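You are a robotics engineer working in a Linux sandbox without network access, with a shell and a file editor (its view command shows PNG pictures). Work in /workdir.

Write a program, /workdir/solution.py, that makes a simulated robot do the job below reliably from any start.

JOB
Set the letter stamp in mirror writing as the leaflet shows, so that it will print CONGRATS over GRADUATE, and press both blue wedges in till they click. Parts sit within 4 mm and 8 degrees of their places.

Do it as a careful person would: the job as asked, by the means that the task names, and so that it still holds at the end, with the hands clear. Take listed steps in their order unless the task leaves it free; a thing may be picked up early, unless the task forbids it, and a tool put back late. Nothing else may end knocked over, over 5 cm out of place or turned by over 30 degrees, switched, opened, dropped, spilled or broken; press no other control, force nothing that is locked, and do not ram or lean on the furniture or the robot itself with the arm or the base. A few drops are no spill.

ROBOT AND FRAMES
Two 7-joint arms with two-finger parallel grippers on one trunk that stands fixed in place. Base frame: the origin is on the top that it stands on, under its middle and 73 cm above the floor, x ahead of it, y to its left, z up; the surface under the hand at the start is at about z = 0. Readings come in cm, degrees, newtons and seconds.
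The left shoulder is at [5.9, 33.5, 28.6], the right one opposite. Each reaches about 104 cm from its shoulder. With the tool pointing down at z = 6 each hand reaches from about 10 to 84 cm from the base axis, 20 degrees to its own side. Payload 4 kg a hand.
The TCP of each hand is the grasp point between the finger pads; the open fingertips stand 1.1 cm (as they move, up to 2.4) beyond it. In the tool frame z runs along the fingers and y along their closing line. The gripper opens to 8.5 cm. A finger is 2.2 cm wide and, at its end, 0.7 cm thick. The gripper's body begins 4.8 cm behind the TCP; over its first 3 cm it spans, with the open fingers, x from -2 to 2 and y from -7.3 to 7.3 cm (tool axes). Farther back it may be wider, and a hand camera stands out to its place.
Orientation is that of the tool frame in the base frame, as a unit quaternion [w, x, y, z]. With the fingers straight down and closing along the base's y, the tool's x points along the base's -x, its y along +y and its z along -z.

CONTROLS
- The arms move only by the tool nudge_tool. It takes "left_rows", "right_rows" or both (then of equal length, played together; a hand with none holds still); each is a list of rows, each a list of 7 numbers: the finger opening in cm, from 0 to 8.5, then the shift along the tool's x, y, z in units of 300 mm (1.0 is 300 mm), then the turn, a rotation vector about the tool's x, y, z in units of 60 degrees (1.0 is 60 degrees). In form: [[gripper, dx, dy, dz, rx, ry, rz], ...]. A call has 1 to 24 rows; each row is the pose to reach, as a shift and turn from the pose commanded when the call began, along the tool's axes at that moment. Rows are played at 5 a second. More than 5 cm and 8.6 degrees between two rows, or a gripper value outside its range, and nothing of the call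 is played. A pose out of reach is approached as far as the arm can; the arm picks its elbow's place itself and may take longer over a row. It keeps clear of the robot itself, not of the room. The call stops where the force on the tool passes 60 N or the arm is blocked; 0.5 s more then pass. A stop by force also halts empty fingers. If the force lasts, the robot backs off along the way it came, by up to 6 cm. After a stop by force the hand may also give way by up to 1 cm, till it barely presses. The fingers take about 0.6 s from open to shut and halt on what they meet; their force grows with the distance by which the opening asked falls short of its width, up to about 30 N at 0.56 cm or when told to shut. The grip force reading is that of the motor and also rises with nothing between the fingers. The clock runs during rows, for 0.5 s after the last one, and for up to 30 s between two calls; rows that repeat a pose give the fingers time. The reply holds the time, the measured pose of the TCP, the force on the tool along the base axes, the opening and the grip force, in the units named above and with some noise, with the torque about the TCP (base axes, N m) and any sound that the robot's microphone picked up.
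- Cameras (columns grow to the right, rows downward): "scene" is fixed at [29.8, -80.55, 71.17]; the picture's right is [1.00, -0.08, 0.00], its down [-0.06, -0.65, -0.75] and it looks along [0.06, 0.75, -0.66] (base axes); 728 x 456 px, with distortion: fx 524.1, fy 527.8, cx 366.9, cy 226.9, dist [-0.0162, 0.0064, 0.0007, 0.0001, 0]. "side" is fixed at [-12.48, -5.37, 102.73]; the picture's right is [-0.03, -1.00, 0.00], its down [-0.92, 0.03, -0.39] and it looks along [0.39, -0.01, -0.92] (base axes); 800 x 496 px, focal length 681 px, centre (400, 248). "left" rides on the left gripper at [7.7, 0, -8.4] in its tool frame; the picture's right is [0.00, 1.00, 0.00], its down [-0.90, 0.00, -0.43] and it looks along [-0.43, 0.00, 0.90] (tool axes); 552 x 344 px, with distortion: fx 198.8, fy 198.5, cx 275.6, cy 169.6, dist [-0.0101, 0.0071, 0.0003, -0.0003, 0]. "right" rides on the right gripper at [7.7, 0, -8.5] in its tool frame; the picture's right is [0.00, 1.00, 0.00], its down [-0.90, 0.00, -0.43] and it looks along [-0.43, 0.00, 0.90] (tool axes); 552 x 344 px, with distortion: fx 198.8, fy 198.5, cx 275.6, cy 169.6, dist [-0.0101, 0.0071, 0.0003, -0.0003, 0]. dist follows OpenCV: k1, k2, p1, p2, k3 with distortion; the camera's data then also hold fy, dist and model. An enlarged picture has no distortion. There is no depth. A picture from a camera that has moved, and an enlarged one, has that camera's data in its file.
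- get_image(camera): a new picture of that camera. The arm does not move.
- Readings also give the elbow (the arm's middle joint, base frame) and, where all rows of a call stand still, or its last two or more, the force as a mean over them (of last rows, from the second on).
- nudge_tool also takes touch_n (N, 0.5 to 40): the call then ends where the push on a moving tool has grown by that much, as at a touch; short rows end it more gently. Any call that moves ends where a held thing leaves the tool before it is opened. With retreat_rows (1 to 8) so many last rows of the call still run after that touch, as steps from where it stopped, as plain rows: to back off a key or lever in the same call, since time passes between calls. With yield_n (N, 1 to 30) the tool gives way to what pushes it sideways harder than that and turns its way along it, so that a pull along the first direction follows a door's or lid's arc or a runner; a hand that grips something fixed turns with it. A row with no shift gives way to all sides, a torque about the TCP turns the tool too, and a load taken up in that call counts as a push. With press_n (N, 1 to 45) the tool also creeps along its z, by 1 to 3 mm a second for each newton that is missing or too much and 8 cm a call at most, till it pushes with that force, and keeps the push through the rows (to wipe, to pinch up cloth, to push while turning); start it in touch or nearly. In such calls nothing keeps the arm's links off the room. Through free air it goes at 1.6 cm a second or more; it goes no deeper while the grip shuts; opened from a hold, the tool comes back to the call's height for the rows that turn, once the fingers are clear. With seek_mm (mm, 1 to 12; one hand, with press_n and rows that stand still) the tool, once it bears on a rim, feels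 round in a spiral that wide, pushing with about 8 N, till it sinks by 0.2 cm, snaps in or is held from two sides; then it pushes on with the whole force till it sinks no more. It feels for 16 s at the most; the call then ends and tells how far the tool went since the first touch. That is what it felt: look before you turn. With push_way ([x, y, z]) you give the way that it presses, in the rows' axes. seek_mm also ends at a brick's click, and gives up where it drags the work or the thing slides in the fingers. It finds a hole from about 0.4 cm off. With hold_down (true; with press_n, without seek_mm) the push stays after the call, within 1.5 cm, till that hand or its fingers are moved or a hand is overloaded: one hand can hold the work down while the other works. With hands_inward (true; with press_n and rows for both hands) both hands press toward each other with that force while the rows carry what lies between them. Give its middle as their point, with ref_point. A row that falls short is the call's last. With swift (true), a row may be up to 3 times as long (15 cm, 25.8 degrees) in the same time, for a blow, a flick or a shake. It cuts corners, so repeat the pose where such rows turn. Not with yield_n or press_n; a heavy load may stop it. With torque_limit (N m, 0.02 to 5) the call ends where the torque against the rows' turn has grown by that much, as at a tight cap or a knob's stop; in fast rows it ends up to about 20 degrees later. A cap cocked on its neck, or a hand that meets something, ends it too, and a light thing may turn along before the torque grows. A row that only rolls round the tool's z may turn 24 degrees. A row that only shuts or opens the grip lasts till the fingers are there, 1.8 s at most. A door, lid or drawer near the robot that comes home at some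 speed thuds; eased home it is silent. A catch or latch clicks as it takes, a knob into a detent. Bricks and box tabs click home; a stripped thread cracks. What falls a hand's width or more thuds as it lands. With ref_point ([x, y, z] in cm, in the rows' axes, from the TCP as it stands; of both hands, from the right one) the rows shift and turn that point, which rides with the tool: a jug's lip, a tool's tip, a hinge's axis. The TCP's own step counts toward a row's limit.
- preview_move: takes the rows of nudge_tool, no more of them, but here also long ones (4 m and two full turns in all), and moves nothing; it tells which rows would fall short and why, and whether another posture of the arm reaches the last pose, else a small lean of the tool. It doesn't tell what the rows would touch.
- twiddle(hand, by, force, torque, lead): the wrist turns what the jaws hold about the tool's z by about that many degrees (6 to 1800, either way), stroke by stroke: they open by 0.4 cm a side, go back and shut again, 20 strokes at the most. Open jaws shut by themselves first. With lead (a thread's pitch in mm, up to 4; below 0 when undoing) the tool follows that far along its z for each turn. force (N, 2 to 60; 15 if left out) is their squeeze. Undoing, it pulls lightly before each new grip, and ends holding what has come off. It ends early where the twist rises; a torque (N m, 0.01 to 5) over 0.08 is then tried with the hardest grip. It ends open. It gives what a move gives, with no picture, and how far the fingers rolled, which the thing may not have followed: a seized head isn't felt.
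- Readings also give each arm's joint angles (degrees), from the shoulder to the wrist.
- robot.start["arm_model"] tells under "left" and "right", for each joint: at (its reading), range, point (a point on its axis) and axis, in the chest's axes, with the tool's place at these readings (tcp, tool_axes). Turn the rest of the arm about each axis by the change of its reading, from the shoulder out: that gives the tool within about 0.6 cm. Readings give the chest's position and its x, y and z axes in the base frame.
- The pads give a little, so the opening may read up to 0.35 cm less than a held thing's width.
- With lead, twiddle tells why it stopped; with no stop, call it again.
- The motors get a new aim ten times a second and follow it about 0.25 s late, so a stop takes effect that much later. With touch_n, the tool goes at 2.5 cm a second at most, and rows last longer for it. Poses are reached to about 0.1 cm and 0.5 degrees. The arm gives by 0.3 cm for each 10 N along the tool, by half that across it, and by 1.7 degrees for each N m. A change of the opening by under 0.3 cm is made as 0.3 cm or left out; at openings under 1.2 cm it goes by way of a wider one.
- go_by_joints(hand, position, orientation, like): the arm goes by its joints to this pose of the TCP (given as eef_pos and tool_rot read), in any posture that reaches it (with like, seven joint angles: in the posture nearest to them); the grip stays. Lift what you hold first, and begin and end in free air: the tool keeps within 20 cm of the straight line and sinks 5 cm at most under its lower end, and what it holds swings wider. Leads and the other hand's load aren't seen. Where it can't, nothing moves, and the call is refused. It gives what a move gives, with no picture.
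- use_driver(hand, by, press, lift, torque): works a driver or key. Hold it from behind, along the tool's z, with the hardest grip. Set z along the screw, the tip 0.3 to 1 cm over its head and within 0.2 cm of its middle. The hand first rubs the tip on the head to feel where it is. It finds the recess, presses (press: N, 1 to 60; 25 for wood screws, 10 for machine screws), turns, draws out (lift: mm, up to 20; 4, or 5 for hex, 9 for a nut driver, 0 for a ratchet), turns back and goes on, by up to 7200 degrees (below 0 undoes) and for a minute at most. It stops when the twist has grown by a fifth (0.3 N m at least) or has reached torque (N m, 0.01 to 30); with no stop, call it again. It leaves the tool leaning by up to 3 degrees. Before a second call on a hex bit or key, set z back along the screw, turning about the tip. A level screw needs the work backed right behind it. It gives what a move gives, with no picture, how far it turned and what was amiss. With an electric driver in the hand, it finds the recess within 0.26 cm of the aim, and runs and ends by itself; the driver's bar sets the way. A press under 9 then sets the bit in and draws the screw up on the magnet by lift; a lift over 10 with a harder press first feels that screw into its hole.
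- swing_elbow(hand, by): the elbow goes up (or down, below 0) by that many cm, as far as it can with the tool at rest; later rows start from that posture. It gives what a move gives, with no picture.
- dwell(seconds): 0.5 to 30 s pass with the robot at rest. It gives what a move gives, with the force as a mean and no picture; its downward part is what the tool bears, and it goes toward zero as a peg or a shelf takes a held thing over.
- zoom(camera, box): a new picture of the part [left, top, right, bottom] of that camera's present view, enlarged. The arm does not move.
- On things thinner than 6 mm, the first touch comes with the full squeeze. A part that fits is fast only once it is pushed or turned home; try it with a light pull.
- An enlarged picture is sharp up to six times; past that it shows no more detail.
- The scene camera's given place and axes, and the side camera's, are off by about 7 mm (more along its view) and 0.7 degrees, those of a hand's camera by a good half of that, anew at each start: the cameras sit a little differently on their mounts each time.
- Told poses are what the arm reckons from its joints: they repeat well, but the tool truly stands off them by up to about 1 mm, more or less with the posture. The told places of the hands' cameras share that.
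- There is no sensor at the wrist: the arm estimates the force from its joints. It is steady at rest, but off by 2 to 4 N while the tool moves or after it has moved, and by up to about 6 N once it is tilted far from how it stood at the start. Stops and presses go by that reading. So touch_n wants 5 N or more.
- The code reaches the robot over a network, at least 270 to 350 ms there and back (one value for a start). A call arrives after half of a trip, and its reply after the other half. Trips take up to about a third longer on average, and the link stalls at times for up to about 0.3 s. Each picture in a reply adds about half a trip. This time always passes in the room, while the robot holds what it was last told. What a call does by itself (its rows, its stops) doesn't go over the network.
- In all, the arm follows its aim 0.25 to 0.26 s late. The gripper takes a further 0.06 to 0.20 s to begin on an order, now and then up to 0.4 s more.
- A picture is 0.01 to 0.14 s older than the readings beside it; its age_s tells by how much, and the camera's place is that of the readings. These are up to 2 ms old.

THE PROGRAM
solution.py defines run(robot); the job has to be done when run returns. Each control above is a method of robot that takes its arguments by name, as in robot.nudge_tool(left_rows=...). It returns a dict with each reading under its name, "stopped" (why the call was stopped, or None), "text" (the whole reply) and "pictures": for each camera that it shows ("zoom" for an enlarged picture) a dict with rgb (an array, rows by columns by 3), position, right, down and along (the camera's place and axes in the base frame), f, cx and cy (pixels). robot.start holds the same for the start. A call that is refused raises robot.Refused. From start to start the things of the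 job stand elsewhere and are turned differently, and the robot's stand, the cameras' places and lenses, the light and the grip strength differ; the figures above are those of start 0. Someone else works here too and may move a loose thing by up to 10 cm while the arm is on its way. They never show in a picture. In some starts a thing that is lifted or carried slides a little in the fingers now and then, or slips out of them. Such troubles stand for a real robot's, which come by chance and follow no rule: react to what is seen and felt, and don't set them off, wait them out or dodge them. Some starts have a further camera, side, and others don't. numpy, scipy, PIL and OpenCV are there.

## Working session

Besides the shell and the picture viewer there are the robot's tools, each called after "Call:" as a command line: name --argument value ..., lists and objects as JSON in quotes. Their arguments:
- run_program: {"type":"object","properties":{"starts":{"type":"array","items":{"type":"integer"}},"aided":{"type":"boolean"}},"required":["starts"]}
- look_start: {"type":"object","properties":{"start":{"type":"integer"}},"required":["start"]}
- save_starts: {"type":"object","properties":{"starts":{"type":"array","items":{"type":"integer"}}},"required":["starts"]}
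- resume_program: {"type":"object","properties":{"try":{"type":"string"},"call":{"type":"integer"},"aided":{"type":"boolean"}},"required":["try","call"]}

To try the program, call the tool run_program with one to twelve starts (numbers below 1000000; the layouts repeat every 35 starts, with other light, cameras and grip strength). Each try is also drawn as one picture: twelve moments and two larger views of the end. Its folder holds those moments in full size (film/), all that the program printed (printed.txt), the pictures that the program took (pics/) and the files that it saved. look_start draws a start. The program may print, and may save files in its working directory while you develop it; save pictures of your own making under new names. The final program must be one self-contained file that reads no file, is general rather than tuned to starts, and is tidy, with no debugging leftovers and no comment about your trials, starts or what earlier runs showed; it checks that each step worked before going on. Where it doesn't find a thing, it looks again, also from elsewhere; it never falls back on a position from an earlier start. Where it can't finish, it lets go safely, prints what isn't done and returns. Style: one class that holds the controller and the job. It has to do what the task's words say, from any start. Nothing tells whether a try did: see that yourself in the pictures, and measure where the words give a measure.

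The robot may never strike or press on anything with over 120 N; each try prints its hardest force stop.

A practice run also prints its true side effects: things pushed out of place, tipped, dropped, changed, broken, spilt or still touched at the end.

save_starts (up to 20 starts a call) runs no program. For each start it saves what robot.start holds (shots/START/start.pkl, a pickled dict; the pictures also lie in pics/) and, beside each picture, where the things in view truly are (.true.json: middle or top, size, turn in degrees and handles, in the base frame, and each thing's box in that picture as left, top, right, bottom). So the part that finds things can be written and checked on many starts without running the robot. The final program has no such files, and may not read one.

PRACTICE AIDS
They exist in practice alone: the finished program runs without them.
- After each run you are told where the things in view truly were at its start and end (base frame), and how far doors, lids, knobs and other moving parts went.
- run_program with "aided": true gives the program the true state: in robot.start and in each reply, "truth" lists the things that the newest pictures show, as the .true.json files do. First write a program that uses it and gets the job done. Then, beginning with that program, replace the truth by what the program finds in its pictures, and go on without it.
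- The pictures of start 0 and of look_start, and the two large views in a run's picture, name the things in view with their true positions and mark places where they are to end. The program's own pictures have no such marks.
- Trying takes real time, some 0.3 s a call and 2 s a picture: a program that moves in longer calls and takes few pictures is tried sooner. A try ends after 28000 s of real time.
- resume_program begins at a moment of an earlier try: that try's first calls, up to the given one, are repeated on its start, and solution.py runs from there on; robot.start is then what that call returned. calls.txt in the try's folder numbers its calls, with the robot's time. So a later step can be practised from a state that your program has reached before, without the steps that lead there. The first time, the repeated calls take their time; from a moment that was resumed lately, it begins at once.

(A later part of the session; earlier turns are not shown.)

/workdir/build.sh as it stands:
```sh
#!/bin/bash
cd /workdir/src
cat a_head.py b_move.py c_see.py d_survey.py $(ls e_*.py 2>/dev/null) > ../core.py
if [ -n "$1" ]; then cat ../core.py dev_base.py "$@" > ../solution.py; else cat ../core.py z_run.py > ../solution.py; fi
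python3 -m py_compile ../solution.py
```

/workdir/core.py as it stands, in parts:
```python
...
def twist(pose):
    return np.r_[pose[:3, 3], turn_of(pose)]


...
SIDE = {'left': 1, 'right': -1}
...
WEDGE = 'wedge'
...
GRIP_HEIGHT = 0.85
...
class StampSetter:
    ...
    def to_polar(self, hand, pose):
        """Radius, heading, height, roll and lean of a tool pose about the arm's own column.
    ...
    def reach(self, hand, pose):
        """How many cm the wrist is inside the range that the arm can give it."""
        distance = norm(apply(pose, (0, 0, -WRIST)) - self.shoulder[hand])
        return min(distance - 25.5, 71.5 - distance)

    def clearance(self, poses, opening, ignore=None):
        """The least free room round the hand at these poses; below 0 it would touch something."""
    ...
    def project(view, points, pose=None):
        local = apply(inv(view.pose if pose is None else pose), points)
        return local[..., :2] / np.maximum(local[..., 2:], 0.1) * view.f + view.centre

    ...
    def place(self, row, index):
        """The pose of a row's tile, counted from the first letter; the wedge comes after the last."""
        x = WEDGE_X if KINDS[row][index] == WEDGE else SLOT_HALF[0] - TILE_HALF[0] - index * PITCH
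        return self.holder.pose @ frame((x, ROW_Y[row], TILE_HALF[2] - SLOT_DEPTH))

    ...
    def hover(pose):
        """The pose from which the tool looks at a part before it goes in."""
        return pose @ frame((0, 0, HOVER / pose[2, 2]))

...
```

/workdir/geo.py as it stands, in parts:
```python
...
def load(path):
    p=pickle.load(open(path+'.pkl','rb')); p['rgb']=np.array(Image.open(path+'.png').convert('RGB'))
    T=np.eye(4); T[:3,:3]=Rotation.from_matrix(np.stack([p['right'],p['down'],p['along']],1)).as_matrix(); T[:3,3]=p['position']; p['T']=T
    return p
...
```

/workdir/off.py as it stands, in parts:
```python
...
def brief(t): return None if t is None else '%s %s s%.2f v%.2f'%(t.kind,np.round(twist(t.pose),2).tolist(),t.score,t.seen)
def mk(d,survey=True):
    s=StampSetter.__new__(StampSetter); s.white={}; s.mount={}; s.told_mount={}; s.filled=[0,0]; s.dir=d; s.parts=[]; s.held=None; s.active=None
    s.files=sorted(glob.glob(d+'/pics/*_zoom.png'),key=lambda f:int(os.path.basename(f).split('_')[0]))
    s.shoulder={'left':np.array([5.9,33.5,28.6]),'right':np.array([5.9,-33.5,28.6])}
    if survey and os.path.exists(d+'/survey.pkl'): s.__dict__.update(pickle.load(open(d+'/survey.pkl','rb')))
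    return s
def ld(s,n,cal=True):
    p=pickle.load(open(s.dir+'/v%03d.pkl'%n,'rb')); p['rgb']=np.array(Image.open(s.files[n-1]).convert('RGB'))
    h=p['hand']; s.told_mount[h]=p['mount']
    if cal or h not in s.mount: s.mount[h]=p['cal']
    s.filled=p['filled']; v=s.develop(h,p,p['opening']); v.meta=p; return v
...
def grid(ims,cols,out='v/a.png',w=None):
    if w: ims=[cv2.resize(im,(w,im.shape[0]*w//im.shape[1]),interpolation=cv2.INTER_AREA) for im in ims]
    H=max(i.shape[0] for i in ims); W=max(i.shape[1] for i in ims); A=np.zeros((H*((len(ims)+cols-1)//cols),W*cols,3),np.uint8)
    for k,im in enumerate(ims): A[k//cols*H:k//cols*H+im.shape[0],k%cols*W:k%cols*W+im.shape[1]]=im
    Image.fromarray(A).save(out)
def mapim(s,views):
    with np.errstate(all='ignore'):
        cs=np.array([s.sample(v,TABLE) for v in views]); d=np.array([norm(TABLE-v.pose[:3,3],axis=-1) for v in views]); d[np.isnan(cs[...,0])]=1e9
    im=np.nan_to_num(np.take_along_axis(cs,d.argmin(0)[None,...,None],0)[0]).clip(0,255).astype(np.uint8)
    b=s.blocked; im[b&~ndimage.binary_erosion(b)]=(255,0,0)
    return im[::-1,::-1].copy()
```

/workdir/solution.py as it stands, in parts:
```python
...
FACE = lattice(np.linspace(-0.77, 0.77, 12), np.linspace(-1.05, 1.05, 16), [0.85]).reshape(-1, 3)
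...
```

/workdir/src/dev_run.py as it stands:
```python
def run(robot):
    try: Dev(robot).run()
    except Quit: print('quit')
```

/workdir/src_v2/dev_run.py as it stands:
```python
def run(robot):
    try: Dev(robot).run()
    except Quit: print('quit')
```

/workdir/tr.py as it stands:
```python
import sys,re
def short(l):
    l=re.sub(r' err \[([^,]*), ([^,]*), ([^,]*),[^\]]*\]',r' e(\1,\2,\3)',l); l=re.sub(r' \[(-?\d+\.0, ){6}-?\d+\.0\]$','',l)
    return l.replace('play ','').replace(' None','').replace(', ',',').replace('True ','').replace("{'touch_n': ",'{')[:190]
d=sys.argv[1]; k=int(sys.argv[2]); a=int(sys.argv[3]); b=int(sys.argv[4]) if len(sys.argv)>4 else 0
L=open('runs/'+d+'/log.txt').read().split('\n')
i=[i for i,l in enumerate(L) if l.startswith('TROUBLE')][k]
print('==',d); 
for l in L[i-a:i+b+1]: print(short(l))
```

View /workdir/v/a.png

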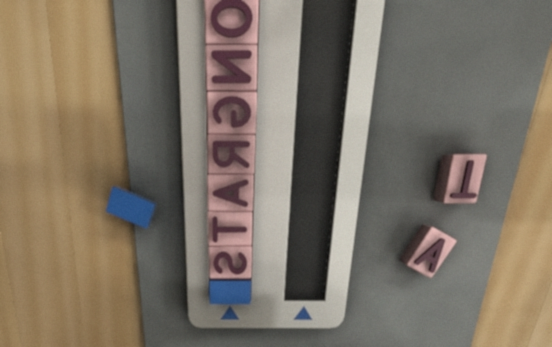

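Call:
run_program --starts '[36,47,55,24,26,3,11,14]'

```text
start 36: the program crashed; ended at 380 s after 222 calls; force stops 0; side effects: none; picture: runs/016_start36/film.png
truly, at the start (base frame, cm): stamp holder middle [29.7, 3.5, 1.2], turned -90.0 degrees; letter c tile middle [38.5, -0.3, 1.1], turned -99.0 degrees; letter o tile middle [38.5, 5.3, 1.1], turned 135.0 degrees; letter n tile middle [15.8, 19.9, 1.3], turned 68.0 degrees; letter g tile middle [39.6, -21.7, 0.9], turned -75.0 degrees; letter r tile middle [32.5, -27.0, 1.3], turned -101.0 degrees; letter a tile middle [15.9, -13.5, 1.3], turned -93.0 degrees; letter t tile middle [8.6, -25.2, 0.9], turned -90.0 degrees; letter g tile middle [31.5, -19.7, 1.3], turned -75.0 degrees; letter r tile middle [27.1, -20.7, 1.3], turned 93.0 degrees; letter a tile middle [20.2, -4.1, 1.3], turned -66.0 degrees; letter d tile middle [37.6, 36.6, 0.9], turned 89.0 degrees; letter u tile middle [19.3, 3.7, 1.3], turned -73.0 degrees; letter a tile middle [38.8, 23.2, 1.1], turned 129.0 degrees; letter t tile middle [18.7, 29.2, 1.3], turned -35.0 degrees; letter e tile middle [37.6, 17.7, 1.3], turned 3.0 degrees
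truly, at the end (base frame, cm): stamp holder middle [29.8, 3.5, 1.2], turned -90.0 degrees; letter c tile middle [32.0, -3.7, 2.2], turned -90.0 degrees; letter o tile middle [32.1, -1.9, 2.2], turned 90.0 degrees; letter n tile middle [32.1, -0.1, 2.2], turned 90.0 degrees; letter g tile middle [32.1, 1.7, 2.2], turned -90.0 degrees; letter r tile middle [32.1, 3.5, 2.2], turned -90.0 degrees; letter a tile middle [16.0, -13.5, 1.3], turned -93.0 degrees; letter t tile middle [8.6, -25.2, 0.9], turned -90.0 degrees; letter s tile middle [8.9, -11.3, 1.2], turned -108.0 degrees; letter g tile middle [31.5, -19.7, 1.3], turned -75.0 degrees; letter r tile middle [27.1, -20.7, 1.3], turned 93.0 degrees; letter a tile middle [32.1, 5.3, 2.2], turned -90.0 degrees; letter d tile middle [37.6, 36.6, 0.9], turned 89.0 degrees; letter u tile middle [19.4, 3.7, 1.3], turned -73.0 degrees; letter a tile middle [38.9, 23.2, 1.1], turned 129.0 degrees; letter t tile middle [32.1, 7.1, 2.2], turned -90.0 degrees
364 the letter S did not get to its place
Traceback (most recent call last):
  File "solution.py", line 1309, in run
    try: Dev(robot).run()
         ~~~~~~~~~~~~~~^^
  File "solution.py", line 1213, in run
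    self.set_row(row)
    ~~~~~~~~~~~~^^^^^
  File "solution.py", line 1199, in set_row
    self.recover()
    ~~~~~~~~~~~~^^
  File "solution.py", line 1168, in recover
    self.inspect_holder()
    ~~~~~~~~~~~~~~~~~~~^^
  File "solution.py", line 1259, in inspect_holder
    try: n=super().inspect_holder()
           ~~~~~~~~~~~~~~~~~~~~~~^^
  File "solution.py", line 876, in inspect_holder
    parts = [self.seated(view, row, index) for index in range(len(kinds))]
             ~~~~~~~~~~~^^^^^^^^^^^^^^^^^^
  File "solution.py", line 1293, in seated
    self.fits=[]; ok=super().seated(view,row,index); b=max(self.fits,key=lambda f:f.score)
                     ~~~~~~~~~~~~~~^^^^^^^^^^^^^^^^
  File "solution.py", line 845, in seated
    blue = np.nanmean(self.tints(self.sample(view, apply(part.pose, FACE * (0.6, 0.8, 0.85))))[1])
                                 ~~~~~~~~~~~^^^^^^^^^^^^^^^^^^^^^^^^^^^^^^^^^^^^^^^^^^^^^^^^^
  File "solution.py", line 440, in sample
    colours = cv2.remap(view.rgb, pixels, None, cv2.INTER_LINEAR)
cv2.error: OpenCV(4.12.0) /io/opencv/modules/imgproc/src/imgwarp.cpp:1821: error: (-215:Assertion failed) ((map1.type() == CV_32FC2 || map1.type() == CV_16SC2) && map2.empty()) || (map1.type() == CV_32FC1 && map2.type() == CV_32FC1) in function 'remap'

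start 47: the program crashed; ended at 512 s after 284 calls; force stops 0; side effects: none; picture: runs/016_start47/film.png
truly, at the start (base frame, cm): stamp holder middle [42.7, 13.8, 1.2], turned -175.0 degrees; letter c tile middle [43.2, 28.5, 1.1], turned -32.0 degrees; letter o tile middle [42.6, 23.7, 1.3], turned 147.0 degrees; letter n tile middle [26.4, 21.8, 1.3], turned -29.0 degrees; letter g tile middle [45.4, -7.2, 0.9], turned -159.0 degrees; letter r tile middle [42.0, 2.7, 1.3], turned -21.0 degrees; letter a tile middle [24.0, -2.4, 1.3], turned -40.0 degrees; letter t tile middle [10.1, -4.4, 0.9], turned 149.0 degrees; letter s tile middle [16.5, 2.4, 0.9], turned 30.0 degrees; letter g tile middle [40.7, -18.1, 1.3], turned 121.0 degrees; letter r tile middle [9.2, 0.3, 0.9], turned 64.0 degrees; letter a tile middle [24.5, 5.6, 1.3], turned 104.0 degrees; letter d tile middle [30.3, 37.1, 1.3], turned 114.0 degrees; letter u tile middle [20.9, 33.8, 1.3], turned 77.0 degrees; letter a tile middle [34.4, 43.1, 1.3], turned 85.0 degrees; letter t tile middle [27.2, 41.6, 1.3], turned 129.0 degrees
truly, at the end (base frame, cm): stamp holder middle [42.7, 13.9, 1.2], turned -175.0 degrees; letter c tile middle [35.8, 11.0, 2.2], turned -176.0 degrees; letter o tile middle [37.6, 11.2, 2.2], turned -176.0 degrees; letter n tile middle [39.4, 11.4, 2.2], turned -176.0 degrees; letter g tile middle [45.4, -7.2, 0.9], turned -159.0 degrees; letter r tile middle [43.0, 11.7, 2.2], turned -176.0 degrees; letter a tile middle [44.8, 11.8, 2.1], turned -176.0 degrees; letter t tile middle [46.6, 12.0, 2.1], turned -175.0 degrees; letter s tile middle [48.4, 12.1, 2.1], turned -175.0 degrees; letter g tile middle [41.2, 11.5, 2.2], turned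 -176.0 degrees; letter r tile middle [9.2, 0.3, 0.9], turned 64.0 degrees; letter a tile middle [24.5, 5.6, 1.3], turned 104.0 degrees; letter d tile middle [30.3, 37.1, 1.3], turned 114.0 degrees; letter u tile middle [20.9, 33.8, 1.3], turned 77.0 degrees; letter a tile middle [34.4, 43.1, 1.3], turned 85.0 degrees; letter t tile middle [27.2, 41.6, 1.3], turned 129.0 degrees
471 no way was found to grip a wedge
Traceback (most recent call last):
  File "solution.py", line 1309, in run
    try: Dev(robot).run()
         ~~~~~~~~~~~~~~^^
  File "solution.py", line 1213, in run
    self.set_row(row)
    ~~~~~~~~~~~~^^^^^
  File "solution.py", line 1199, in set_row
    self.recover()
    ~~~~~~~~~~~~^^
  File "solution.py", line 1168, in recover
    self.inspect_holder()
    ~~~~~~~~~~~~~~~~~~~^^
  File "solution.py", line 1259, in inspect_holder
    try: n=super().inspect_holder()
           ~~~~~~~~~~~~~~~~~~~~~~^^
  File "solution.py", line 876, in inspect_holder
    parts = [self.seated(view, row, index) for index in range(len(kinds))]
             ~~~~~~~~~~~^^^^^^^^^^^^^^^^^^
  File "solution.py", line 1293, in seated
    self.fits=[]; ok=super().seated(view,row,index); b=max(self.fits,key=lambda f:f.score)
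                     ~~~~~~~~~~~~~~^^^^^^^^^^^^^^^^
  File "solution.py", line 845, in seated
    blue = np.nanmean(self.tints(self.sample(view, apply(part.pose, FACE * (0.6, 0.8, 0.85))))[1])
                                 ~~~~~~~~~~~^^^^^^^^^^^^^^^^^^^^^^^^^^^^^^^^^^^^^^^^^^^^^^^^^
  File "solution.py", line 440, in sample
    colours = cv2.remap(view.rgb, pixels, None, cv2.INTER_LINEAR)
cv2.error: OpenCV(4.12.0) /io/opencv/modules/imgproc/src/imgwarp.cpp:1821: error: (-215:Assertion failed) ((map1.type() == CV_32FC2 || map1.type() == CV_16SC2) && map2.empty()) || (map1.type() == CV_32FC1 && map2.type() == CV_32FC1) in function 'remap'

start 55: the program crashed; ended at 348 s after 199 calls; force stops 0; side effects: none; picture: runs/016_start55/film.png
truly, at the start (base frame, cm): stamp holder middle [42.1, 19.6, 1.2], turned -165.0 degrees; letter c tile middle [43.0, -1.1, 1.1], turned 160.0 degrees; letter o tile middle [27.0, 13.0, 1.3], turned -24.0 degrees; letter n tile middle [37.4, 34.4, 1.3], turned -82.0 degrees; letter g tile middle [47.6, -17.9, 0.9], turned -13.0 degrees; letter r tile middle [38.9, -27.3, 1.3], turned -80.0 degrees; letter a tile middle [25.8, -22.1, 1.3], turned -154.0 degrees; letter t tile middle [19.6, -18.5, 1.2], turned -131.0 degrees; letter s tile middle [13.3, -14.3, 0.9], turned 17.0 degrees; letter g tile middle [40.5, -34.3, 0.9], turned -84.0 degrees; letter r tile middle [26.5, -17.6, 1.3], turned 83.0 degrees; letter a tile middle [16.0, -24.0, 0.9], turned 96.0 degrees; letter d tile middle [25.5, 7.2, 1.3], turned 106.0 degrees; letter u tile middle [27.7, 0.2, 1.3], turned -12.0 degrees; letter a tile middle [31.7, 8.5, 1.3], turned 85.0 degrees; letter t tile middle [21.9, 29.6, 1.3], turned 86.0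 degrees
truly, at the end (base frame, cm): stamp holder middle [42.1, 19.5, 1.2], turned -165.0 degrees; letter c tile middle [35.8, 15.6, 2.2], turned -165.0 degrees; letter o tile middle [37.5, 16.0, 2.2], turned 15.0 degrees; letter n tile middle [39.3, 16.4, 2.2], turned 15.0 degrees; letter g tile middle [41.0, 16.9, 2.2], turned -165.0 degrees; letter r tile middle [38.9, -27.3, 1.3], turned -80.0 degrees; letter a tile middle [25.8, -22.1, 1.3], turned -154.0 degrees; letter t tile middle [19.6, -18.5, 1.2], turned -131.0 degrees; letter s tile middle [13.3, -14.3, 0.9], turned 17.0 degrees; letter g tile middle [40.5, -34.3, 0.9], turned -84.0 degrees; letter r tile middle [42.8, 17.3, 2.2], turned -165.0 degrees; letter a tile middle [16.0, -24.0, 0.9], turned 96.0 degrees; letter d tile middle [25.5, 7.1, 1.3], turned 106.0 degrees; letter u tile middle [27.7, 0.2, 1.3], turned -12.0 degrees; letter a tile middle [27.7, 12.9, 1.3], turned 85.0 degrees; letter t tile middle [21.9, 29.6, 1.3], turned 86.0 degrees
331 the letter A did not stay between the fingers
Traceback (most recent call last):
  File "solution.py", line 1309, in run
    try: Dev(robot).run()
         ~~~~~~~~~~~~~~^^
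  File "solution.py", line 1213, in run
    self.set_row(row)
    ~~~~~~~~~~~~^^^^^
  File "solution.py", line 1199, in set_row
    self.recover()
    ~~~~~~~~~~~~^^
  File "solution.py", line 1168, in recover
    self.inspect_holder()
    ~~~~~~~~~~~~~~~~~~~^^
  File "solution.py", line 1259, in inspect_holder
    try: n=super().inspect_holder()
           ~~~~~~~~~~~~~~~~~~~~~~^^
  File "solution.py", line 876, in inspect_holder
    parts = [self.seated(view, row, index) for index in range(len(kinds))]
             ~~~~~~~~~~~^^^^^^^^^^^^^^^^^^
  File "solution.py", line 1293, in seated
    self.fits=[]; ok=super().seated(view,row,index); b=max(self.fits,key=lambda f:f.score)
                     ~~~~~~~~~~~~~~^^^^^^^^^^^^^^^^
  File "solution.py", line 845, in seated
    blue = np.nanmean(self.tints(self.sample(view, apply(part.pose, FACE * (0.6, 0.8, 0.85))))[1])
                                 ~~~~~~~~~~~^^^^^^^^^^^^^^^^^^^^^^^^^^^^^^^^^^^^^^^^^^^^^^^^^
  File "solution.py", line 440, in sample
    colours = cv2.remap(view.rgb, pixels, None, cv2.INTER_LINEAR)
cv2.error: OpenCV(4.12.0) /io/opencv/modules/imgproc/src/imgwarp.cpp:1821: error: (-215:Assertion failed) ((map1.type() == CV_32FC2 || map1.type() == CV_16SC2) && map2.empty()) || (map1.type() == CV_32FC1 && map2.type() == CV_32FC1) in function 'remap'

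start 24: the program crashed; ended at 242 s after 141 calls; force stops 0; side effects: none; picture: runs/016_start24/film.png
truly, at the start (base frame, cm): stamp holder middle [25.2, -16.8, 1.2], turned 159.0 degrees; letter c tile middle [36.1, 9.4, 1.3], turned 40.0 degrees; letter o tile middle [41.9, -19.1, 1.3], turned -125.0 degrees; letter n tile middle [39.9, 16.4, 1.1], turned 180.0 degrees; letter g tile middle [49.1, -24.7, 0.9], turned -29.0 degrees; letter r tile middle [37.9, -33.1, 1.3], turned -12.0 degrees; letter a tile middle [16.3, -28.2, 0.9], turned 152.0 degrees; letter t tile middle [10.3, -39.5, 0.9], turned -169.0 degrees; letter s tile middle [22.3, -27.9, 1.3], turned -80.0 degrees; letter g tile middle [45.1, -35.7, 0.9], turned 87.0 degrees; letter r tile middle [21.3, -40.3, 1.3], turned 95.0 degrees; letter a tile middle [25.5, -36.5, 1.3], turned 42.0 degrees; letter d tile middle [42.7, -13.2, 1.3], turned 108.0 degrees; letter u tile middle [22.9, 8.1, 1.3], turned -171.0 degrees; letter a tile middle [43.7, -5.9, 1.1], turned -93.0 degrees; letter t tile middle [27.0, 8.8, 1.3], turned -145.0 degrees
truly, at the end (base frame, cm): stamp holder middle [25.2, -16.8, 1.2], turned 159.0 degrees; letter c tile middle [17.7, -16.4, 2.2], turned 160.0 degrees; letter o tile middle [19.4, -17.0, 2.2], turned -20.0 degrees; letter n tile middle [21.1, -17.7, 2.2], turned 159.0 degrees; letter g tile middle [57.1, -19.1, 0.9], turned -31.0 degrees; letter r tile middle [37.9, -33.1, 1.3], turned -12.0 degrees; letter a tile middle [16.3, -28.2, 0.9], turned 152.0 degrees; letter t tile middle [10.3, -39.5, 0.9], turned -169.0 degrees; letter s tile middle [22.3, -27.9, 1.3], turned -80.0 degrees; letter g tile middle [45.1, -35.7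, 0.9], turned 87.0 degrees; letter r tile middle [21.3, -40.3, 1.3], turned 95.0 degrees; letter a tile middle [25.5, -36.5, 1.3], turned 42.0 degrees; letter d tile middle [42.7, -13.2, 1.3], turned 108.0 degrees; letter u tile middle [22.9, 8.1, 1.3], turned -171.0 degrees; letter a tile middle [43.7, -5.9, 1.1], turned -93.0 degrees; letter t tile middle [27.0, 8.8, 1.3], turned -145.0 degrees
227 the letter G did not stay between the fingers
Traceback (most recent call last):
  File "solution.py", line 1309, in run
    try: Dev(robot).run()
         ~~~~~~~~~~~~~~^^
  File "solution.py", line 1213, in run
    self.set_row(row)
    ~~~~~~~~~~~~^^^^^
  File "solution.py", line 1199, in set_row
    self.recover()
    ~~~~~~~~~~~~^^
  File "solution.py", line 1168, in recover
    self.inspect_holder()
    ~~~~~~~~~~~~~~~~~~~^^
  File "solution.py", line 1259, in inspect_holder
    try: n=super().inspect_holder()
           ~~~~~~~~~~~~~~~~~~~~~~^^
  File "solution.py", line 876, in inspect_holder
    parts = [self.seated(view, row, index) for index in range(len(kinds))]
             ~~~~~~~~~~~^^^^^^^^^^^^^^^^^^
  File "solution.py", line 1293, in seated
    self.fits=[]; ok=super().seated(view,row,index); b=max(self.fits,key=lambda f:f.score)
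                     ~~~~~~~~~~~~~~^^^^^^^^^^^^^^^^
  File "solution.py", line 845, in seated
    blue = np.nanmean(self.tints(self.sample(view, apply(part.pose, FACE * (0.6, 0.8, 0.85))))[1])
                                 ~~~~~~~~~~~^^^^^^^^^^^^^^^^^^^^^^^^^^^^^^^^^^^^^^^^^^^^^^^^^
  File "solution.py", line 440, in sample
    colours = cv2.remap(view.rgb, pixels, None, cv2.INTER_LINEAR)
cv2.error: OpenCV(4.12.0) /io/opencv/modules/imgproc/src/imgwarp.cpp:1821: error: (-215:Assertion failed) ((map1.type() == CV_32FC2 || map1.type() == CV_16SC2) && map2.empty()) || (map1.type() == CV_32FC1 && map2.type() == CV_32FC1) in function 'remap'

start 26: the program crashed; ended at 441 s after 261 calls; force stops 0; side effects: none; picture: runs/016_start26/film.png
truly, at the start (base frame, cm): stamp holder middle [33.6, 15.9, 1.2], turned 7.0 degrees; letter c tile middle [16.2, 16.6, 1.3], turned 62.0 degrees; letter o tile middle [39.4, 6.7, 0.9], turned 107.0 degrees; letter n tile middle [20.3, -3.6, 1.3], turned -37.0 degrees; letter g tile middle [38.0, -28.0, 1.2], turned 147.0 degrees; letter r tile middle [32.2, -24.4, 1.3], turned 47.0 degrees; letter a tile middle [15.8, -23.2, 1.3], turned 146.0 degrees; letter t tile middle [6.7, -13.6, 0.9], turned -117.0 degrees; letter s tile middle [21.3, -15.6, 1.3], turned 112.0 degrees; letter g tile middle [41.6, -18.1, 0.9], turned 51.0 degrees; letter r tile middle [8.1, -23.9, 0.9], turned 41.0 degrees; letter a tile middle [15.1, -10.6, 1.1], turned -165.0 degrees; letter d tile middle [16.5, 26.5, 1.3], turned 60.0 degrees; letter u tile middle [38.5, 0.3, 1.1], turned -167.0 degrees; letter a tile middle [38.3, 26.5, 1.1], turned 123.0 degrees; letter t tile middle [33.7, 24.6, 1.3], turned 80.0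 degrees
truly, at the end (base frame, cm): stamp holder middle [33.7, 15.8, 1.2], turned 6.0 degrees; letter c tile middle [40.5, 18.8, 2.2], turned 7.0 degrees; letter o tile middle [38.7, 18.6, 2.2], turned 7.0 degrees; letter n tile middle [36.9, 18.4, 2.2], turned -173.0 degrees; letter g tile middle [38.0, -28.1, 1.2], turned 147.0 degrees; letter r tile middle [33.3, 18.0, 2.2], turned 7.0 degrees; letter a tile middle [31.5, 17.8, 2.2], turned 7.0 degrees; letter t tile middle [29.7, 17.6, 2.2], turned 7.0 degrees; letter s tile middle [27.9, 17.4, 2.2], turned -173.0 degrees; letter g tile middle [35.1, 18.2, 2.2], turned 7.0 degrees; letter r tile middle [8.1, -23.9, 0.9], turned 41.0 degrees; letter a tile middle [15.1, -10.7, 1.1], turned -166.0 degrees; letter d tile middle [16.5, 26.5, 1.3], turned 60.0 degrees; letter u tile middle [38.5, 0.3, 1.1], turned -168.0 degrees; letter a tile middle [38.4, 26.4, 1.1], turned 123.0 degrees; letter t tile middle [33.7, 24.5, 1.3], turned 80.0 degrees
Traceback (most recent call last):
  File "solution.py", line 1309, in run
    try: Dev(robot).run()
         ~~~~~~~~~~~~~~^^
  File "solution.py", line 1213, in run
    self.set_row(row)
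    ~~~~~~~~~~~~^^^^^
  File "solution.py", line 1201, in set_row
    self.advance(row)
    ~~~~~~~~~~~~^^^^^
  File "solution.py", line 1256, in advance
    log('FILL',row,kind,'t',self.state['clock']); pickle.dump(dict(self.snap(),room=None),open('fill%d%d.pkl'%(row,self.filled[row]),'wb')); t=time.time(); super().advance(row); log('DONE',kind,time.time()-t)
                                                                                                                                                            ~~~~~~~~~~~~~~~^^^^^
  File "solution.py", line 1186, in advance
    self.insert(row, index)
    ~~~~~~~~~~~^^^^^^^^^^^^
  File "solution.py", line 1123, in insert
    require(self.seated(self.look(hand, target[:3, 3], 2.5), row, index), f'{name(held.kind)} is not in its place')
            ~~~~~~~~~~~^^^^^^^^^^^^^^^^^^^^^^^^^^^^^^^^^^^^^^^^^^^^^^^^^
  File "solution.py", line 1293, in seated
    self.fits=[]; ok=super().seated(view,row,index); b=max(self.fits,key=lambda f:f.score)
                     ~~~~~~~~~~~~~~^^^^^^^^^^^^^^^^
  File "solution.py", line 845, in seated
    blue = np.nanmean(self.tints(self.sample(view, apply(part.pose, FACE * (0.6, 0.8, 0.85))))[1])
                                 ~~~~~~~~~~~^^^^^^^^^^^^^^^^^^^^^^^^^^^^^^^^^^^^^^^^^^^^^^^^^
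  File "solution.py", line 440, in sample
    colours = cv2.remap(view.rgb, pixels, None, cv2.INTER_LINEAR)
cv2.error: OpenCV(4.12.0) /io/opencv/modules/imgproc/src/imgwarp.cpp:1821: error: (-215:Assertion failed) ((map1.type() == CV_32FC2 || map1.type() == CV_16SC2) && map2.empty()) || (map1.type() == CV_32FC1 && map2.type() == CV_32FC1) in function 'remap'

start 3: the program crashed; ended at 472 s after 305 calls; force stops 0; side effects: none; picture: runs/016_start3/film.png
truly, at the start (base frame, cm): stamp holder middle [34.7, 3.5, 1.2], turned -90.0 degrees; letter c tile middle [19.3, 28.0, 0.9], turned 176.0 degrees; letter o tile middle [38.6, 25.4, 1.3], turned -121.0 degrees; letter n tile middle [42.6, 18.9, 1.3], turned -5.0 degrees; letter g tile middle [43.6, -5.5, 1.0], turned -171.0 degrees; letter r tile middle [43.9, -27.4, 1.1], turned -130.0 degrees; letter a tile middle [26.4, -12.8, 1.3], turned -1.0 degrees; letter t tile middle [27.2, -26.6, 1.3], turned -154.0 degrees; letter s tile middle [23.6, -5.2, 1.3], turned 128.0 degrees; letter g tile middle [39.8, -10.2, 1.3], turned 23.0 degrees; letter r tile middle [15.6, -8.6, 0.9], turned -117.0 degrees; letter a tile middle [8.8, -9.9, 0.9], turned 154.0 degrees; letter d tile middle [32.8, 35.8, 1.2], turned 157.0 degrees; letter u tile middle [21.3, 4.6, 1.3], turned 73.0 degrees; letter a tile middle [33.7, 18.6, 1.3], turned 136.0 degrees; letter t tile middle [21.7, 9.1, 1.3], turned 158.0 degrees
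truly, at the end (base frame, cm): stamp holder middle [34.7, 3.3, 1.2], turned -90.0 degrees; letter c tile middle [37.0, -3.8, 2.2], turned -90.0 degrees; letter o tile middle [37.0, -2.0, 2.2], turned 90.0 degrees; letter n tile middle [37.0, -0.2, 2.2], turned 90.0 degrees; letter g tile middle [43.7, -5.5, 1.0], turned -172.0 degrees; letter r tile middle [43.9, -27.5, 1.1], turned -130.0 degrees; letter a tile middle [26.4, -12.9, 1.3], turned -1.0 degrees; letter t tile middle [27.2, -26.7, 1.3], turned -154.0 degrees; letter s tile middle [37.0, 8.9, 2.2], turned 90.0 degrees; letter g tile middle [37.0, 1.6, 2.2], turned -90.0 degrees; letter r tile middle [37.0, 3.4, 2.2], turned -90.0 degrees; letter a tile middle [8.8, -9.9, 0.9], turned 154.0 degrees; letter d tile middle [32.8, 35.8, 1.2], turned 157.0 degrees; letter u tile middle [21.3, 4.5, 1.3], turned 73.0 degrees; letter a tile middle [37.0, 5.2, 2.2], turned -90.0 degrees; letter t tile middle [37.0, 7.1, 2.2], turned -90.0 degrees
Traceback (most recent call last):
  File "solution.py", line 1309, in run
    try: Dev(robot).run()
         ~~~~~~~~~~~~~~^^
  File "solution.py", line 1213, in run
    self.set_row(row)
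    ~~~~~~~~~~~~^^^^^
  File "solution.py", line 1201, in set_row
    self.advance(row)
    ~~~~~~~~~~~~^^^^^
  File "solution.py", line 1256, in advance
    log('FILL',row,kind,'t',self.state['clock']); pickle.dump(dict(self.snap(),room=None),open('fill%d%d.pkl'%(row,self.filled[row]),'wb')); t=time.time(); super().advance(row); log('DONE',kind,time.time()-t)
                                                                                                                                                            ~~~~~~~~~~~~~~~^^^^^
  File "solution.py", line 1186, in advance
    self.insert(row, index)
    ~~~~~~~~~~~^^^^^^^^^^^^
  File "solution.py", line 1123, in insert
    require(self.seated(self.look(hand, target[:3, 3], 2.5), row, index), f'{name(held.kind)} is not in its place')
            ~~~~~~~~~~~^^^^^^^^^^^^^^^^^^^^^^^^^^^^^^^^^^^^^^^^^^^^^^^^^
  File "solution.py", line 1293, in seated
    self.fits=[]; ok=super().seated(view,row,index); b=max(self.fits,key=lambda f:f.score)
                     ~~~~~~~~~~~~~~^^^^^^^^^^^^^^^^
  File "solution.py", line 845, in seated
    blue = np.nanmean(self.tints(self.sample(view, apply(part.pose, FACE * (0.6, 0.8, 0.85))))[1])
                                 ~~~~~~~~~~~^^^^^^^^^^^^^^^^^^^^^^^^^^^^^^^^^^^^^^^^^^^^^^^^^
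  File "solution.py", line 440, in sample
    colours = cv2.remap(view.rgb, pixels, None, cv2.INTER_LINEAR)
cv2.error: OpenCV(4.12.0) /io/opencv/modules/imgproc/src/imgwarp.cpp:1821: error: (-215:Assertion failed) ((map1.type() == CV_32FC2 || map1.type() == CV_16SC2) && map2.empty()) || (map1.type() == CV_32FC1 && map2.type() == CV_32FC1) in function 'remap'

start 11: the program crashed; ended at 373 s after 234 calls; force stops 0; side effects: none; picture: runs/016_start11/film.png
truly, at the start (base frame, cm): stamp holder middle [34.7, 3.5, 1.2], turned -90.0 degrees; letter c tile middle [32.9, 34.0, 1.3], turned -53.0 degrees; letter o tile middle [44.0, 14.5, 1.1], turned 109.0 degrees; letter n tile middle [40.0, 31.7, 1.3], turned 71.0 degrees; letter g tile middle [35.7, -26.6, 1.3], turned -141.0 degrees; letter r tile middle [47.0, -12.7, 0.9], turned -29.0 degrees; letter a tile middle [17.4, -24.6, 0.9], turned -55.0 degrees; letter t tile middle [30.4, -19.1, 1.3], turned -42.0 degrees; letter s tile middle [13.9, -9.9, 0.9], turned 98.0 degrees; letter g tile middle [39.5, -9.8, 1.3], turned 144.0 degrees; letter r tile middle [27.7, -14.6, 1.3], turned -132.0 degrees; letter a tile middle [24.9, -4.0, 1.3], turned 41.0 degrees; letter d tile middle [29.7, 19.3, 1.3], turned 102.0 degrees; letter u tile middle [43.8, 10.4, 1.1], turned -51.0 degrees; letter a tile middle [25.8, 12.1, 1.3], turned -66.0 degrees; letter t tile middle [21.4, 4.1, 1.3], turned 30.0 degrees
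truly, at the end (base frame, cm): stamp holder middle [34.8, 3.4, 1.2], turned -90.0 degrees; letter c tile middle [37.0, -3.7, 2.2], turned -90.0 degrees; letter o tile middle [37.0, -1.9, 2.2], turned 90.0 degrees; letter n tile middle [37.0, -0.1, 2.2], turned -90.0 degrees; letter g tile middle [35.7, -26.6, 1.3], turned -141.0 degrees; letter r tile middle [47.0, -12.7, 0.9], turned -29.0 degrees; letter a tile middle [17.4, -24.6, 0.9], turned -55.0 degrees; letter t tile middle [37.0, 7.1, 2.2], turned -90.0 degrees; letter s tile middle [37.0, 8.9, 2.2], turned 90.0 degrees; letter g tile middle [37.0, 1.7, 2.2], turned -90.0 degrees; letter r tile middle [37.0, 3.5, 2.2], turned -90.0 degrees; letter a tile middle [24.9, -4.0, 1.3], turned 41.0 degrees; letter d tile middle [29.7, 19.3, 1.3], turned 102.0 degrees; letter u tile middle [43.9, 10.3, 1.1], turned -51.0 degrees; letter a tile middle [37.0, 5.3, 2.2], turned -90.0 degrees; letter t tile middle [21.4, 4.1, 1.3], turned 30.0 degrees
Traceback (most recent call last):
  File "solution.py", line 1309, in run
    try: Dev(robot).run()
         ~~~~~~~~~~~~~~^^
  File "solution.py", line 1213, in run
    self.set_row(row)
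    ~~~~~~~~~~~~^^^^^
  File "solution.py", line 1201, in set_row
    self.advance(row)
    ~~~~~~~~~~~~^^^^^
  File "solution.py", line 1256, in advance
    log('FILL',row,kind,'t',self.state['clock']); pickle.dump(dict(self.snap(),room=None),open('fill%d%d.pkl'%(row,self.filled[row]),'wb')); t=time.time(); super().advance(row); log('DONE',kind,time.time()-t)
                                                                                                                                                            ~~~~~~~~~~~~~~~^^^^^
  File "solution.py", line 1186, in advance
    self.insert(row, index)
    ~~~~~~~~~~~^^^^^^^^^^^^
  File "solution.py", line 1123, in insert
    require(self.seated(self.look(hand, target[:3, 3], 2.5), row, index), f'{name(held.kind)} is not in its place')
            ~~~~~~~~~~~^^^^^^^^^^^^^^^^^^^^^^^^^^^^^^^^^^^^^^^^^^^^^^^^^
  File "solution.py", line 1293, in seated
    self.fits=[]; ok=super().seated(view,row,index); b=max(self.fits,key=lambda f:f.score)
                     ~~~~~~~~~~~~~~^^^^^^^^^^^^^^^^
  File "solution.py", line 845, in seated
    blue = np.nanmean(self.tints(self.sample(view, apply(part.pose, FACE * (0.6, 0.8, 0.85))))[1])
                                 ~~~~~~~~~~~^^^^^^^^^^^^^^^^^^^^^^^^^^^^^^^^^^^^^^^^^^^^^^^^^
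  File "solution.py", line 440, in sample
    colours = cv2.remap(view.rgb, pixels, None, cv2.INTER_LINEAR)
cv2.error: OpenCV(4.12.0) /io/opencv/modules/imgproc/src/imgwarp.cpp:1821: error: (-215:Assertion failed) ((map1.type() == CV_32FC2 || map1.type() == CV_16SC2) && map2.empty()) || (map1.type() == CV_32FC1 && map2.type() == CV_32FC1) in function 'remap'

start 14: the program crashed; ended at 269 s after 153 calls; force stops 0; side effects: none; picture: runs/016_start14/film.png
truly, at the start (base frame, cm): stamp holder middle [34.7, 3.5, 1.2], turned -90.0 degrees; letter c tile middle [43.8, 31.4, 0.9], turned -2.0 degrees; letter o tile middle [20.3, 24.2, 1.2], turned 61.0 degrees; letter n tile middle [19.8, 16.8, 1.1], turned 111.0 degrees; letter g tile middle [43.8, -26.0, 1.1], turned -154.0 degrees; letter r tile middle [45.2, -5.7, 0.9], turned -177.0 degrees; letter a tile middle [25.2, -27.7, 1.3], turned 160.0 degrees; letter t tile middle [21.5, -14.4, 1.3], turned -14.0 degrees; letter s tile middle [12.0, -8.6, 0.9], turned -76.0 degrees; letter g tile middle [45.5, -10.1, 0.9], turned 158.0 degrees; letter r tile middle [6.4, -17.8, 0.9], turned -70.0 degrees; letter a tile middle [4.4, -9.1, 0.9], turned -148.0 degrees; letter d tile middle [43.7, 5.2, 1.1], turned -83.0 degrees; letter u tile middle [24.1, 0.9, 1.3], turned 179.0 degrees; letter a tile middle [39.3, 33.9, 1.3], turned -82.0 degrees; letter t tile middle [26.3, 6.3, 1.3], turned 41.0 degrees
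truly, at the end (base frame, cm): stamp holder middle [34.7, 3.5, 1.2], turned -90.0 degrees; letter c tile middle [36.9, -3.6, 2.2], turned -90.0 degrees; letter o tile middle [36.9, -1.8, 2.2], turned 90.0 degrees; letter n tile middle [36.9, 0.0, 2.2], turned 90.0 degrees; letter g tile middle [43.8, -26.0, 1.1], turned -154.0 degrees; letter r tile middle [50.4, -6.9, 0.9], turned -176.0 degrees; letter a tile middle [25.2, -27.7, 1.3], turned 160.0 degrees; letter t tile middle [21.5, -14.4, 1.3], turned -14.0 degrees; letter s tile middle [12.0, -8.6, 0.9], turned -76.0 degrees; letter g tile middle [36.9, 1.9, 2.2], turned -90.0 degrees; letter r tile middle [6.4, -17.8, 0.9], turned -70.0 degrees; letter a tile middle [4.4, -9.1, 0.9], turned -148.0 degrees; letter d tile middle [43.7, 5.2, 1.1], turned -83.0 degrees; letter u tile middle [24.1, 0.9, 1.3], turned 179.0 degrees; letter a tile middle [39.3, 33.9, 1.3], turned -82.0 degrees; letter t tile middle [26.3, 6.3, 1.3], turned 41.0 degrees
259 the letter R is not where it was seen
Traceback (most recent call last):
  File "solution.py", line 1309, in run
    try: Dev(robot).run()
         ~~~~~~~~~~~~~~^^
  File "solution.py", line 1213, in run
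    self.set_row(row)
    ~~~~~~~~~~~~^^^^^
  File "solution.py", line 1199, in set_row
    self.recover()
    ~~~~~~~~~~~~^^
  File "solution.py", line 1168, in recover
    self.inspect_holder()
    ~~~~~~~~~~~~~~~~~~~^^
  File "solution.py", line 1259, in inspect_holder
    try: n=super().inspect_holder()
           ~~~~~~~~~~~~~~~~~~~~~~^^
  File "solution.py", line 876, in inspect_holder
    parts = [self.seated(view, row, index) for index in range(len(kinds))]
             ~~~~~~~~~~~^^^^^^^^^^^^^^^^^^
  File "solution.py", line 1293, in seated
    self.fits=[]; ok=super().seated(view,row,index); b=max(self.fits,key=lambda f:f.score)
                     ~~~~~~~~~~~~~~^^^^^^^^^^^^^^^^
  File "solution.py", line 845, in seated
    blue = np.nanmean(self.tints(self.sample(view, apply(part.pose, FACE * (0.6, 0.8, 0.85))))[1])
                                 ~~~~~~~~~~~^^^^^^^^^^^^^^^^^^^^^^^^^^^^^^^^^^^^^^^^^^^^^^^^^
  File "solution.py", line 440, in sample
    colours = cv2.remap(view.rgb, pixels, None, cv2.INTER_LINEAR)
cv2.error: OpenCV(4.12.0) /io/opencv/modules/imgproc/src/imgwarp.cpp:1821: error: (-215:Assertion failed) ((map1.type() == CV_32FC2 || map1.type() == CV_16SC2) && map2.empty()) || (map1.type() == CV_32FC1 && map2.type() == CV_32FC1) in function 'remap'
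```

```bash
cd /workdir && ./build.sh dev_run.py && grep -c "\[FACE \* (0.6" solution.py; python3 tr.py 016_start36 0 12 8; python3 tr.py 016_start47 0 14 1 | cut -c1-260; grep -h "^grip" runs/016_*/log.txt | awk '{print $2,$3,$4,$5,$6,$7,$8,$10,$12}' | python3 -c "
import sys,re,numpy as np
A=np.array([[float(x) for x in re.findall(r'-?\d+\.\d+',l)] for l in sys.stdin]);print(len(A),A.mean(0).round(2),A.std(0).round(2),abs(A).max(0),A[:,6].min())"; grep -h "^is_set" runs/016_*/log.txt | python3 -c "
import sys,re,numpy as np
A=np.array([[float(x) for x in re.findall(r'-?\d+\.\d+',l)] for l in sys.stdin]);print(len(A),A.mean(0).round(2),A.std(0).round(2),abs(A).max(0),A[:,3].min())"
```

```text
1
== 016_start36
right 24 t 337.0 at [22.22,-57.95,25.14] e(0.22,-0.04,-0.14) F [1.9,0.9,-1.4] w 3.0 
PREVIEW left hand would fall short: row 11 (row 11: the arm would meet the robot's body; short by 4.1 cm and 5.0 degrees; another posture of the arm reaches the last pose)
INFEASIBLE left 2.891 [-1.52,0.0,2.65,0.0,-24.0,0.0]
PLAN RELAY left S [5.36,-8.77,0.65,-0.38,-0.29,59.53] s0.93 v1.00 cost 0.685 grip [-0.0,-0.74,2.47,19.61,-19.61,88.44] open 2.7 margin 0.8 16.3s
left 41 t 354.3 at [7.64,-10.09,7.59] e(-0.11,-0.03,0.09) F [0.1,0.9,0.3] w 2.66 
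view 73 left f 978.4
identify S [5.4,-8.85,0.72,-0.85,-0.32,59.07] s0.88 v1.00
left 2 t 357.3 at [6.59,-9.54,4.99] e(-0.11,-0.0,0.09) F [0.7,1.8,0.1] w 2.66 {10}
left 4 t 359.0 at [5.82,-9.08,3.16] e(-0.18,-0.01,0.13) F [0.3,1.2,0.7] w 2.66 {10}
left 2 t 360.6 at [5.85,-9.18,3.16] e(-0.11,0.06,0.1) F [-0.1,1.3,0.4] w 1.81 
left 4 t 362.6 at [7.63,-10.16,7.65] e(-0.1,-0.0,0.1) F [0.3,0.8,-0.3] w 1.81 
left 19 False t 364.2 at [12.67,-12.0,7.55] e(14.91,17.2,-7.52) F [-0.6,1.1,-1.3] w 0.0 stopped in row 4 (left hand): the held thing left the tool; the commanded pose is now the measured one
TROUBLE the letter S did not get to its place t 364.2
view 74 left f 199.3
troubleview 74
left 2 t 366.6 at [12.66,-11.98,7.52] e(-0.01,-0.01,0.03) F [-0.4,1.0,-1.1] w 3.29 
left 3 t 368.1 at [13.7,-12.76,12.04] e(-0.03,0.01,0.02) F [0.7,1.0,-0.1] w 3.29 
INSPECT [7,0]
left 9 t 370.8 at [23.8,3.58,13.9] e(-0.05,-0.08,-0.01) F [-0.5,-0.3,0.2] w 8.51 
view 75 left f 457.4
holder [0.03,0.04,-0.05,-0.08,-0.05,-0.14] 0.986 1.0
== 016_start47
view 92 left f 1190.8
grip S [0.09,0.02,-0.36,0.49,1.19,-0.1] tight 0.769 loose 0.873 [0.03,-0.06,-0.39,0.35,1.25,-0.17]
view 93 left f 199.3
holder [0.02,0.05,0.02,0.01,0.03,0.21] 0.975 0.314
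left 1 t 464.2 at [48.64,12.07,6.72] e(-0.04,0.01,0.04) F [-0.4,-1.8,-0.8] w 2.4 
left 1 t 465.2 at [48.61,12.08,5.77] e(-0.08,0.0,0.08) F [-0.4,-0.9,0.5] w 2.4 
left 7 t 467.6 at [48.6,12.08,4.55] e(-0.06,0.01,0.02) F [-0.9,-0.3,0.1] w 2.4 {7}
left 3 t 469.0 at [48.19,12.07,4.58] e(-0.03,-0.03,0.06) F [-1.4,-1.7,-1.0] w 2.4 
left 2 t 470.5 at [48.2,12.07,4.57] e(-0.03,-0.03,0.08) F [-1.5,-1.4,-1.1] w 3.0 
left 3 t 471.9 at [46.29,11.87,9.14] e(-0.04,-0.05,-0.01) F [-0.4,-1.0,-1.0] w 3.0 
view 94 left f 1191.9
is_set S [-0.07,-0.05,-0.16] 0.904
DONE S 40.257
FILL 0 wedge t 471.9
TROUBLE no way was found to grip a wedge t 471.9
view 95 left f 199.3
79 [ 0.02  0.01 -0.01  0.01 -0.16 -0.    0.74  0.76] [0.07 0.04 0.05 0.1  0.53 0.27 0.08 0.09] [0.32 0.1  0.36 0.49 3.35 0.74 1.   1.  ] 0.493
51 [-0.05  0.01 -0.1   0.85] [0.08 0.05 0.32 0.03] [0.25  0.13  1.19  0.904] 0.784
```

```bash
cd /workdir && cat > t6.py <<'E'
from off import *
d='runs/016_start47'
s=mk(d); s.__dict__.update(pickle.load(open(d+'/trouble1.pkl','rb'))); s.room=s.room.astype(np.float32); s.failed=[]; s.margin=.8
print([brief(p) for p in s.parts if p.kind==WEDGE]); f=list(s.filled)
target=s.place(0,8); print(twist(target))
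for hand, yaw, lean in itertools.product(SIDE, (0, 180), (0, 12, -12, 24, -24)):
    shift = .7 - 1.2 - abs(lean) / 100
    grip = s.grip(WEDGE, yaw, lean, -shift if yaw else shift, GRIP_HEIGHT - abs(lean) / 200); p=target@grip
    print(hand,yaw,lean,'reach %.1f %.1f roll %d clear %.2f %.2f'%(s.reach(hand,p),s.reach(hand,s.hover(p)),s.to_polar(hand,p)[3],s.clearance([p],3.0,s.holder),s.clearance([s.hover(p)],3.0,s.holder)))
im=mapim(s,[ld(s,n) for n in range(1,7)])
s2=mk('runs/016_start36'); v=ld(s2,74); u=s2.project(v,[8.9,-11.3,1.2]).astype(int); print(u)
grid([im,cv2.resize(v.meta['rgb'][max(u[1]-43,0):u[1]+43,max(u[0]-66,0):u[0]+66],(528,344),interpolation=cv2.INTER_CUBIC)],2)
E
python3 t6.py
```

```text
['wedge [21.5, -11.79, 0.89, 0.44, 1.1, 137.92] s1.00 v1.00', 'wedge [43.47, 34.71, 0.65, 14.29, 7.0, 104.42] s0.84 v1.00']
[  50.13   12.23    1.99   -0.32    0.33 -175.25]
left 0 0 reach 21.3 20.5 roll 210 clear -0.74 0.28
left 0 12 reach 18.9 19.0 roll 210 clear -0.82 1.40
left 0 -12 reach 15.3 13.7 roll 209 clear -0.96 -0.62
left 0 24 reach 13.5 12.8 roll 210 clear -0.81 1.52
left 0 -24 reach 9.4 7.0 roll 209 clear -0.97 -0.50
left 180 0 reach 21.3 20.5 roll 30 clear -0.74 0.28
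left 180 12 reach 15.3 13.7 roll 29 clear -0.96 -0.62
left 180 -12 reach 18.9 19.0 roll 30 clear -0.82 1.40
left 180 24 reach 9.4 7.0 roll 29 clear -0.97 -0.50
left 180 -24 reach 13.5 12.8 roll 30 clear -0.81 1.52
right 0 0 reach 7.5 6.9 roll 221 clear -0.74 0.28
right 0 12 reach 12.5 12.5 roll 221 clear -0.82 1.40
right 0 -12 reach 2.1 0.8 roll 220 clear -0.96 -0.62
right 0 24 reach 17.1 17.8 roll 221 clear -0.81 1.52
right 0 -24 reach -3.2 -5.3 roll 220 clear -0.97 -0.50
right 180 0 reach 7.5 6.9 roll 41 clear -0.74 0.28
right 180 12 reach 2.1 0.8 roll 40 clear -0.96 -0.62
right 180 -12 reach 12.5 12.5 roll 41 clear -0.82 1.40
right 180 24 reach -3.2 -5.3 roll 40 clear -0.97 -0.50
right 180 -24 reach 17.1 17.8 roll 41 clear -0.81 1.52
[299 183]
```

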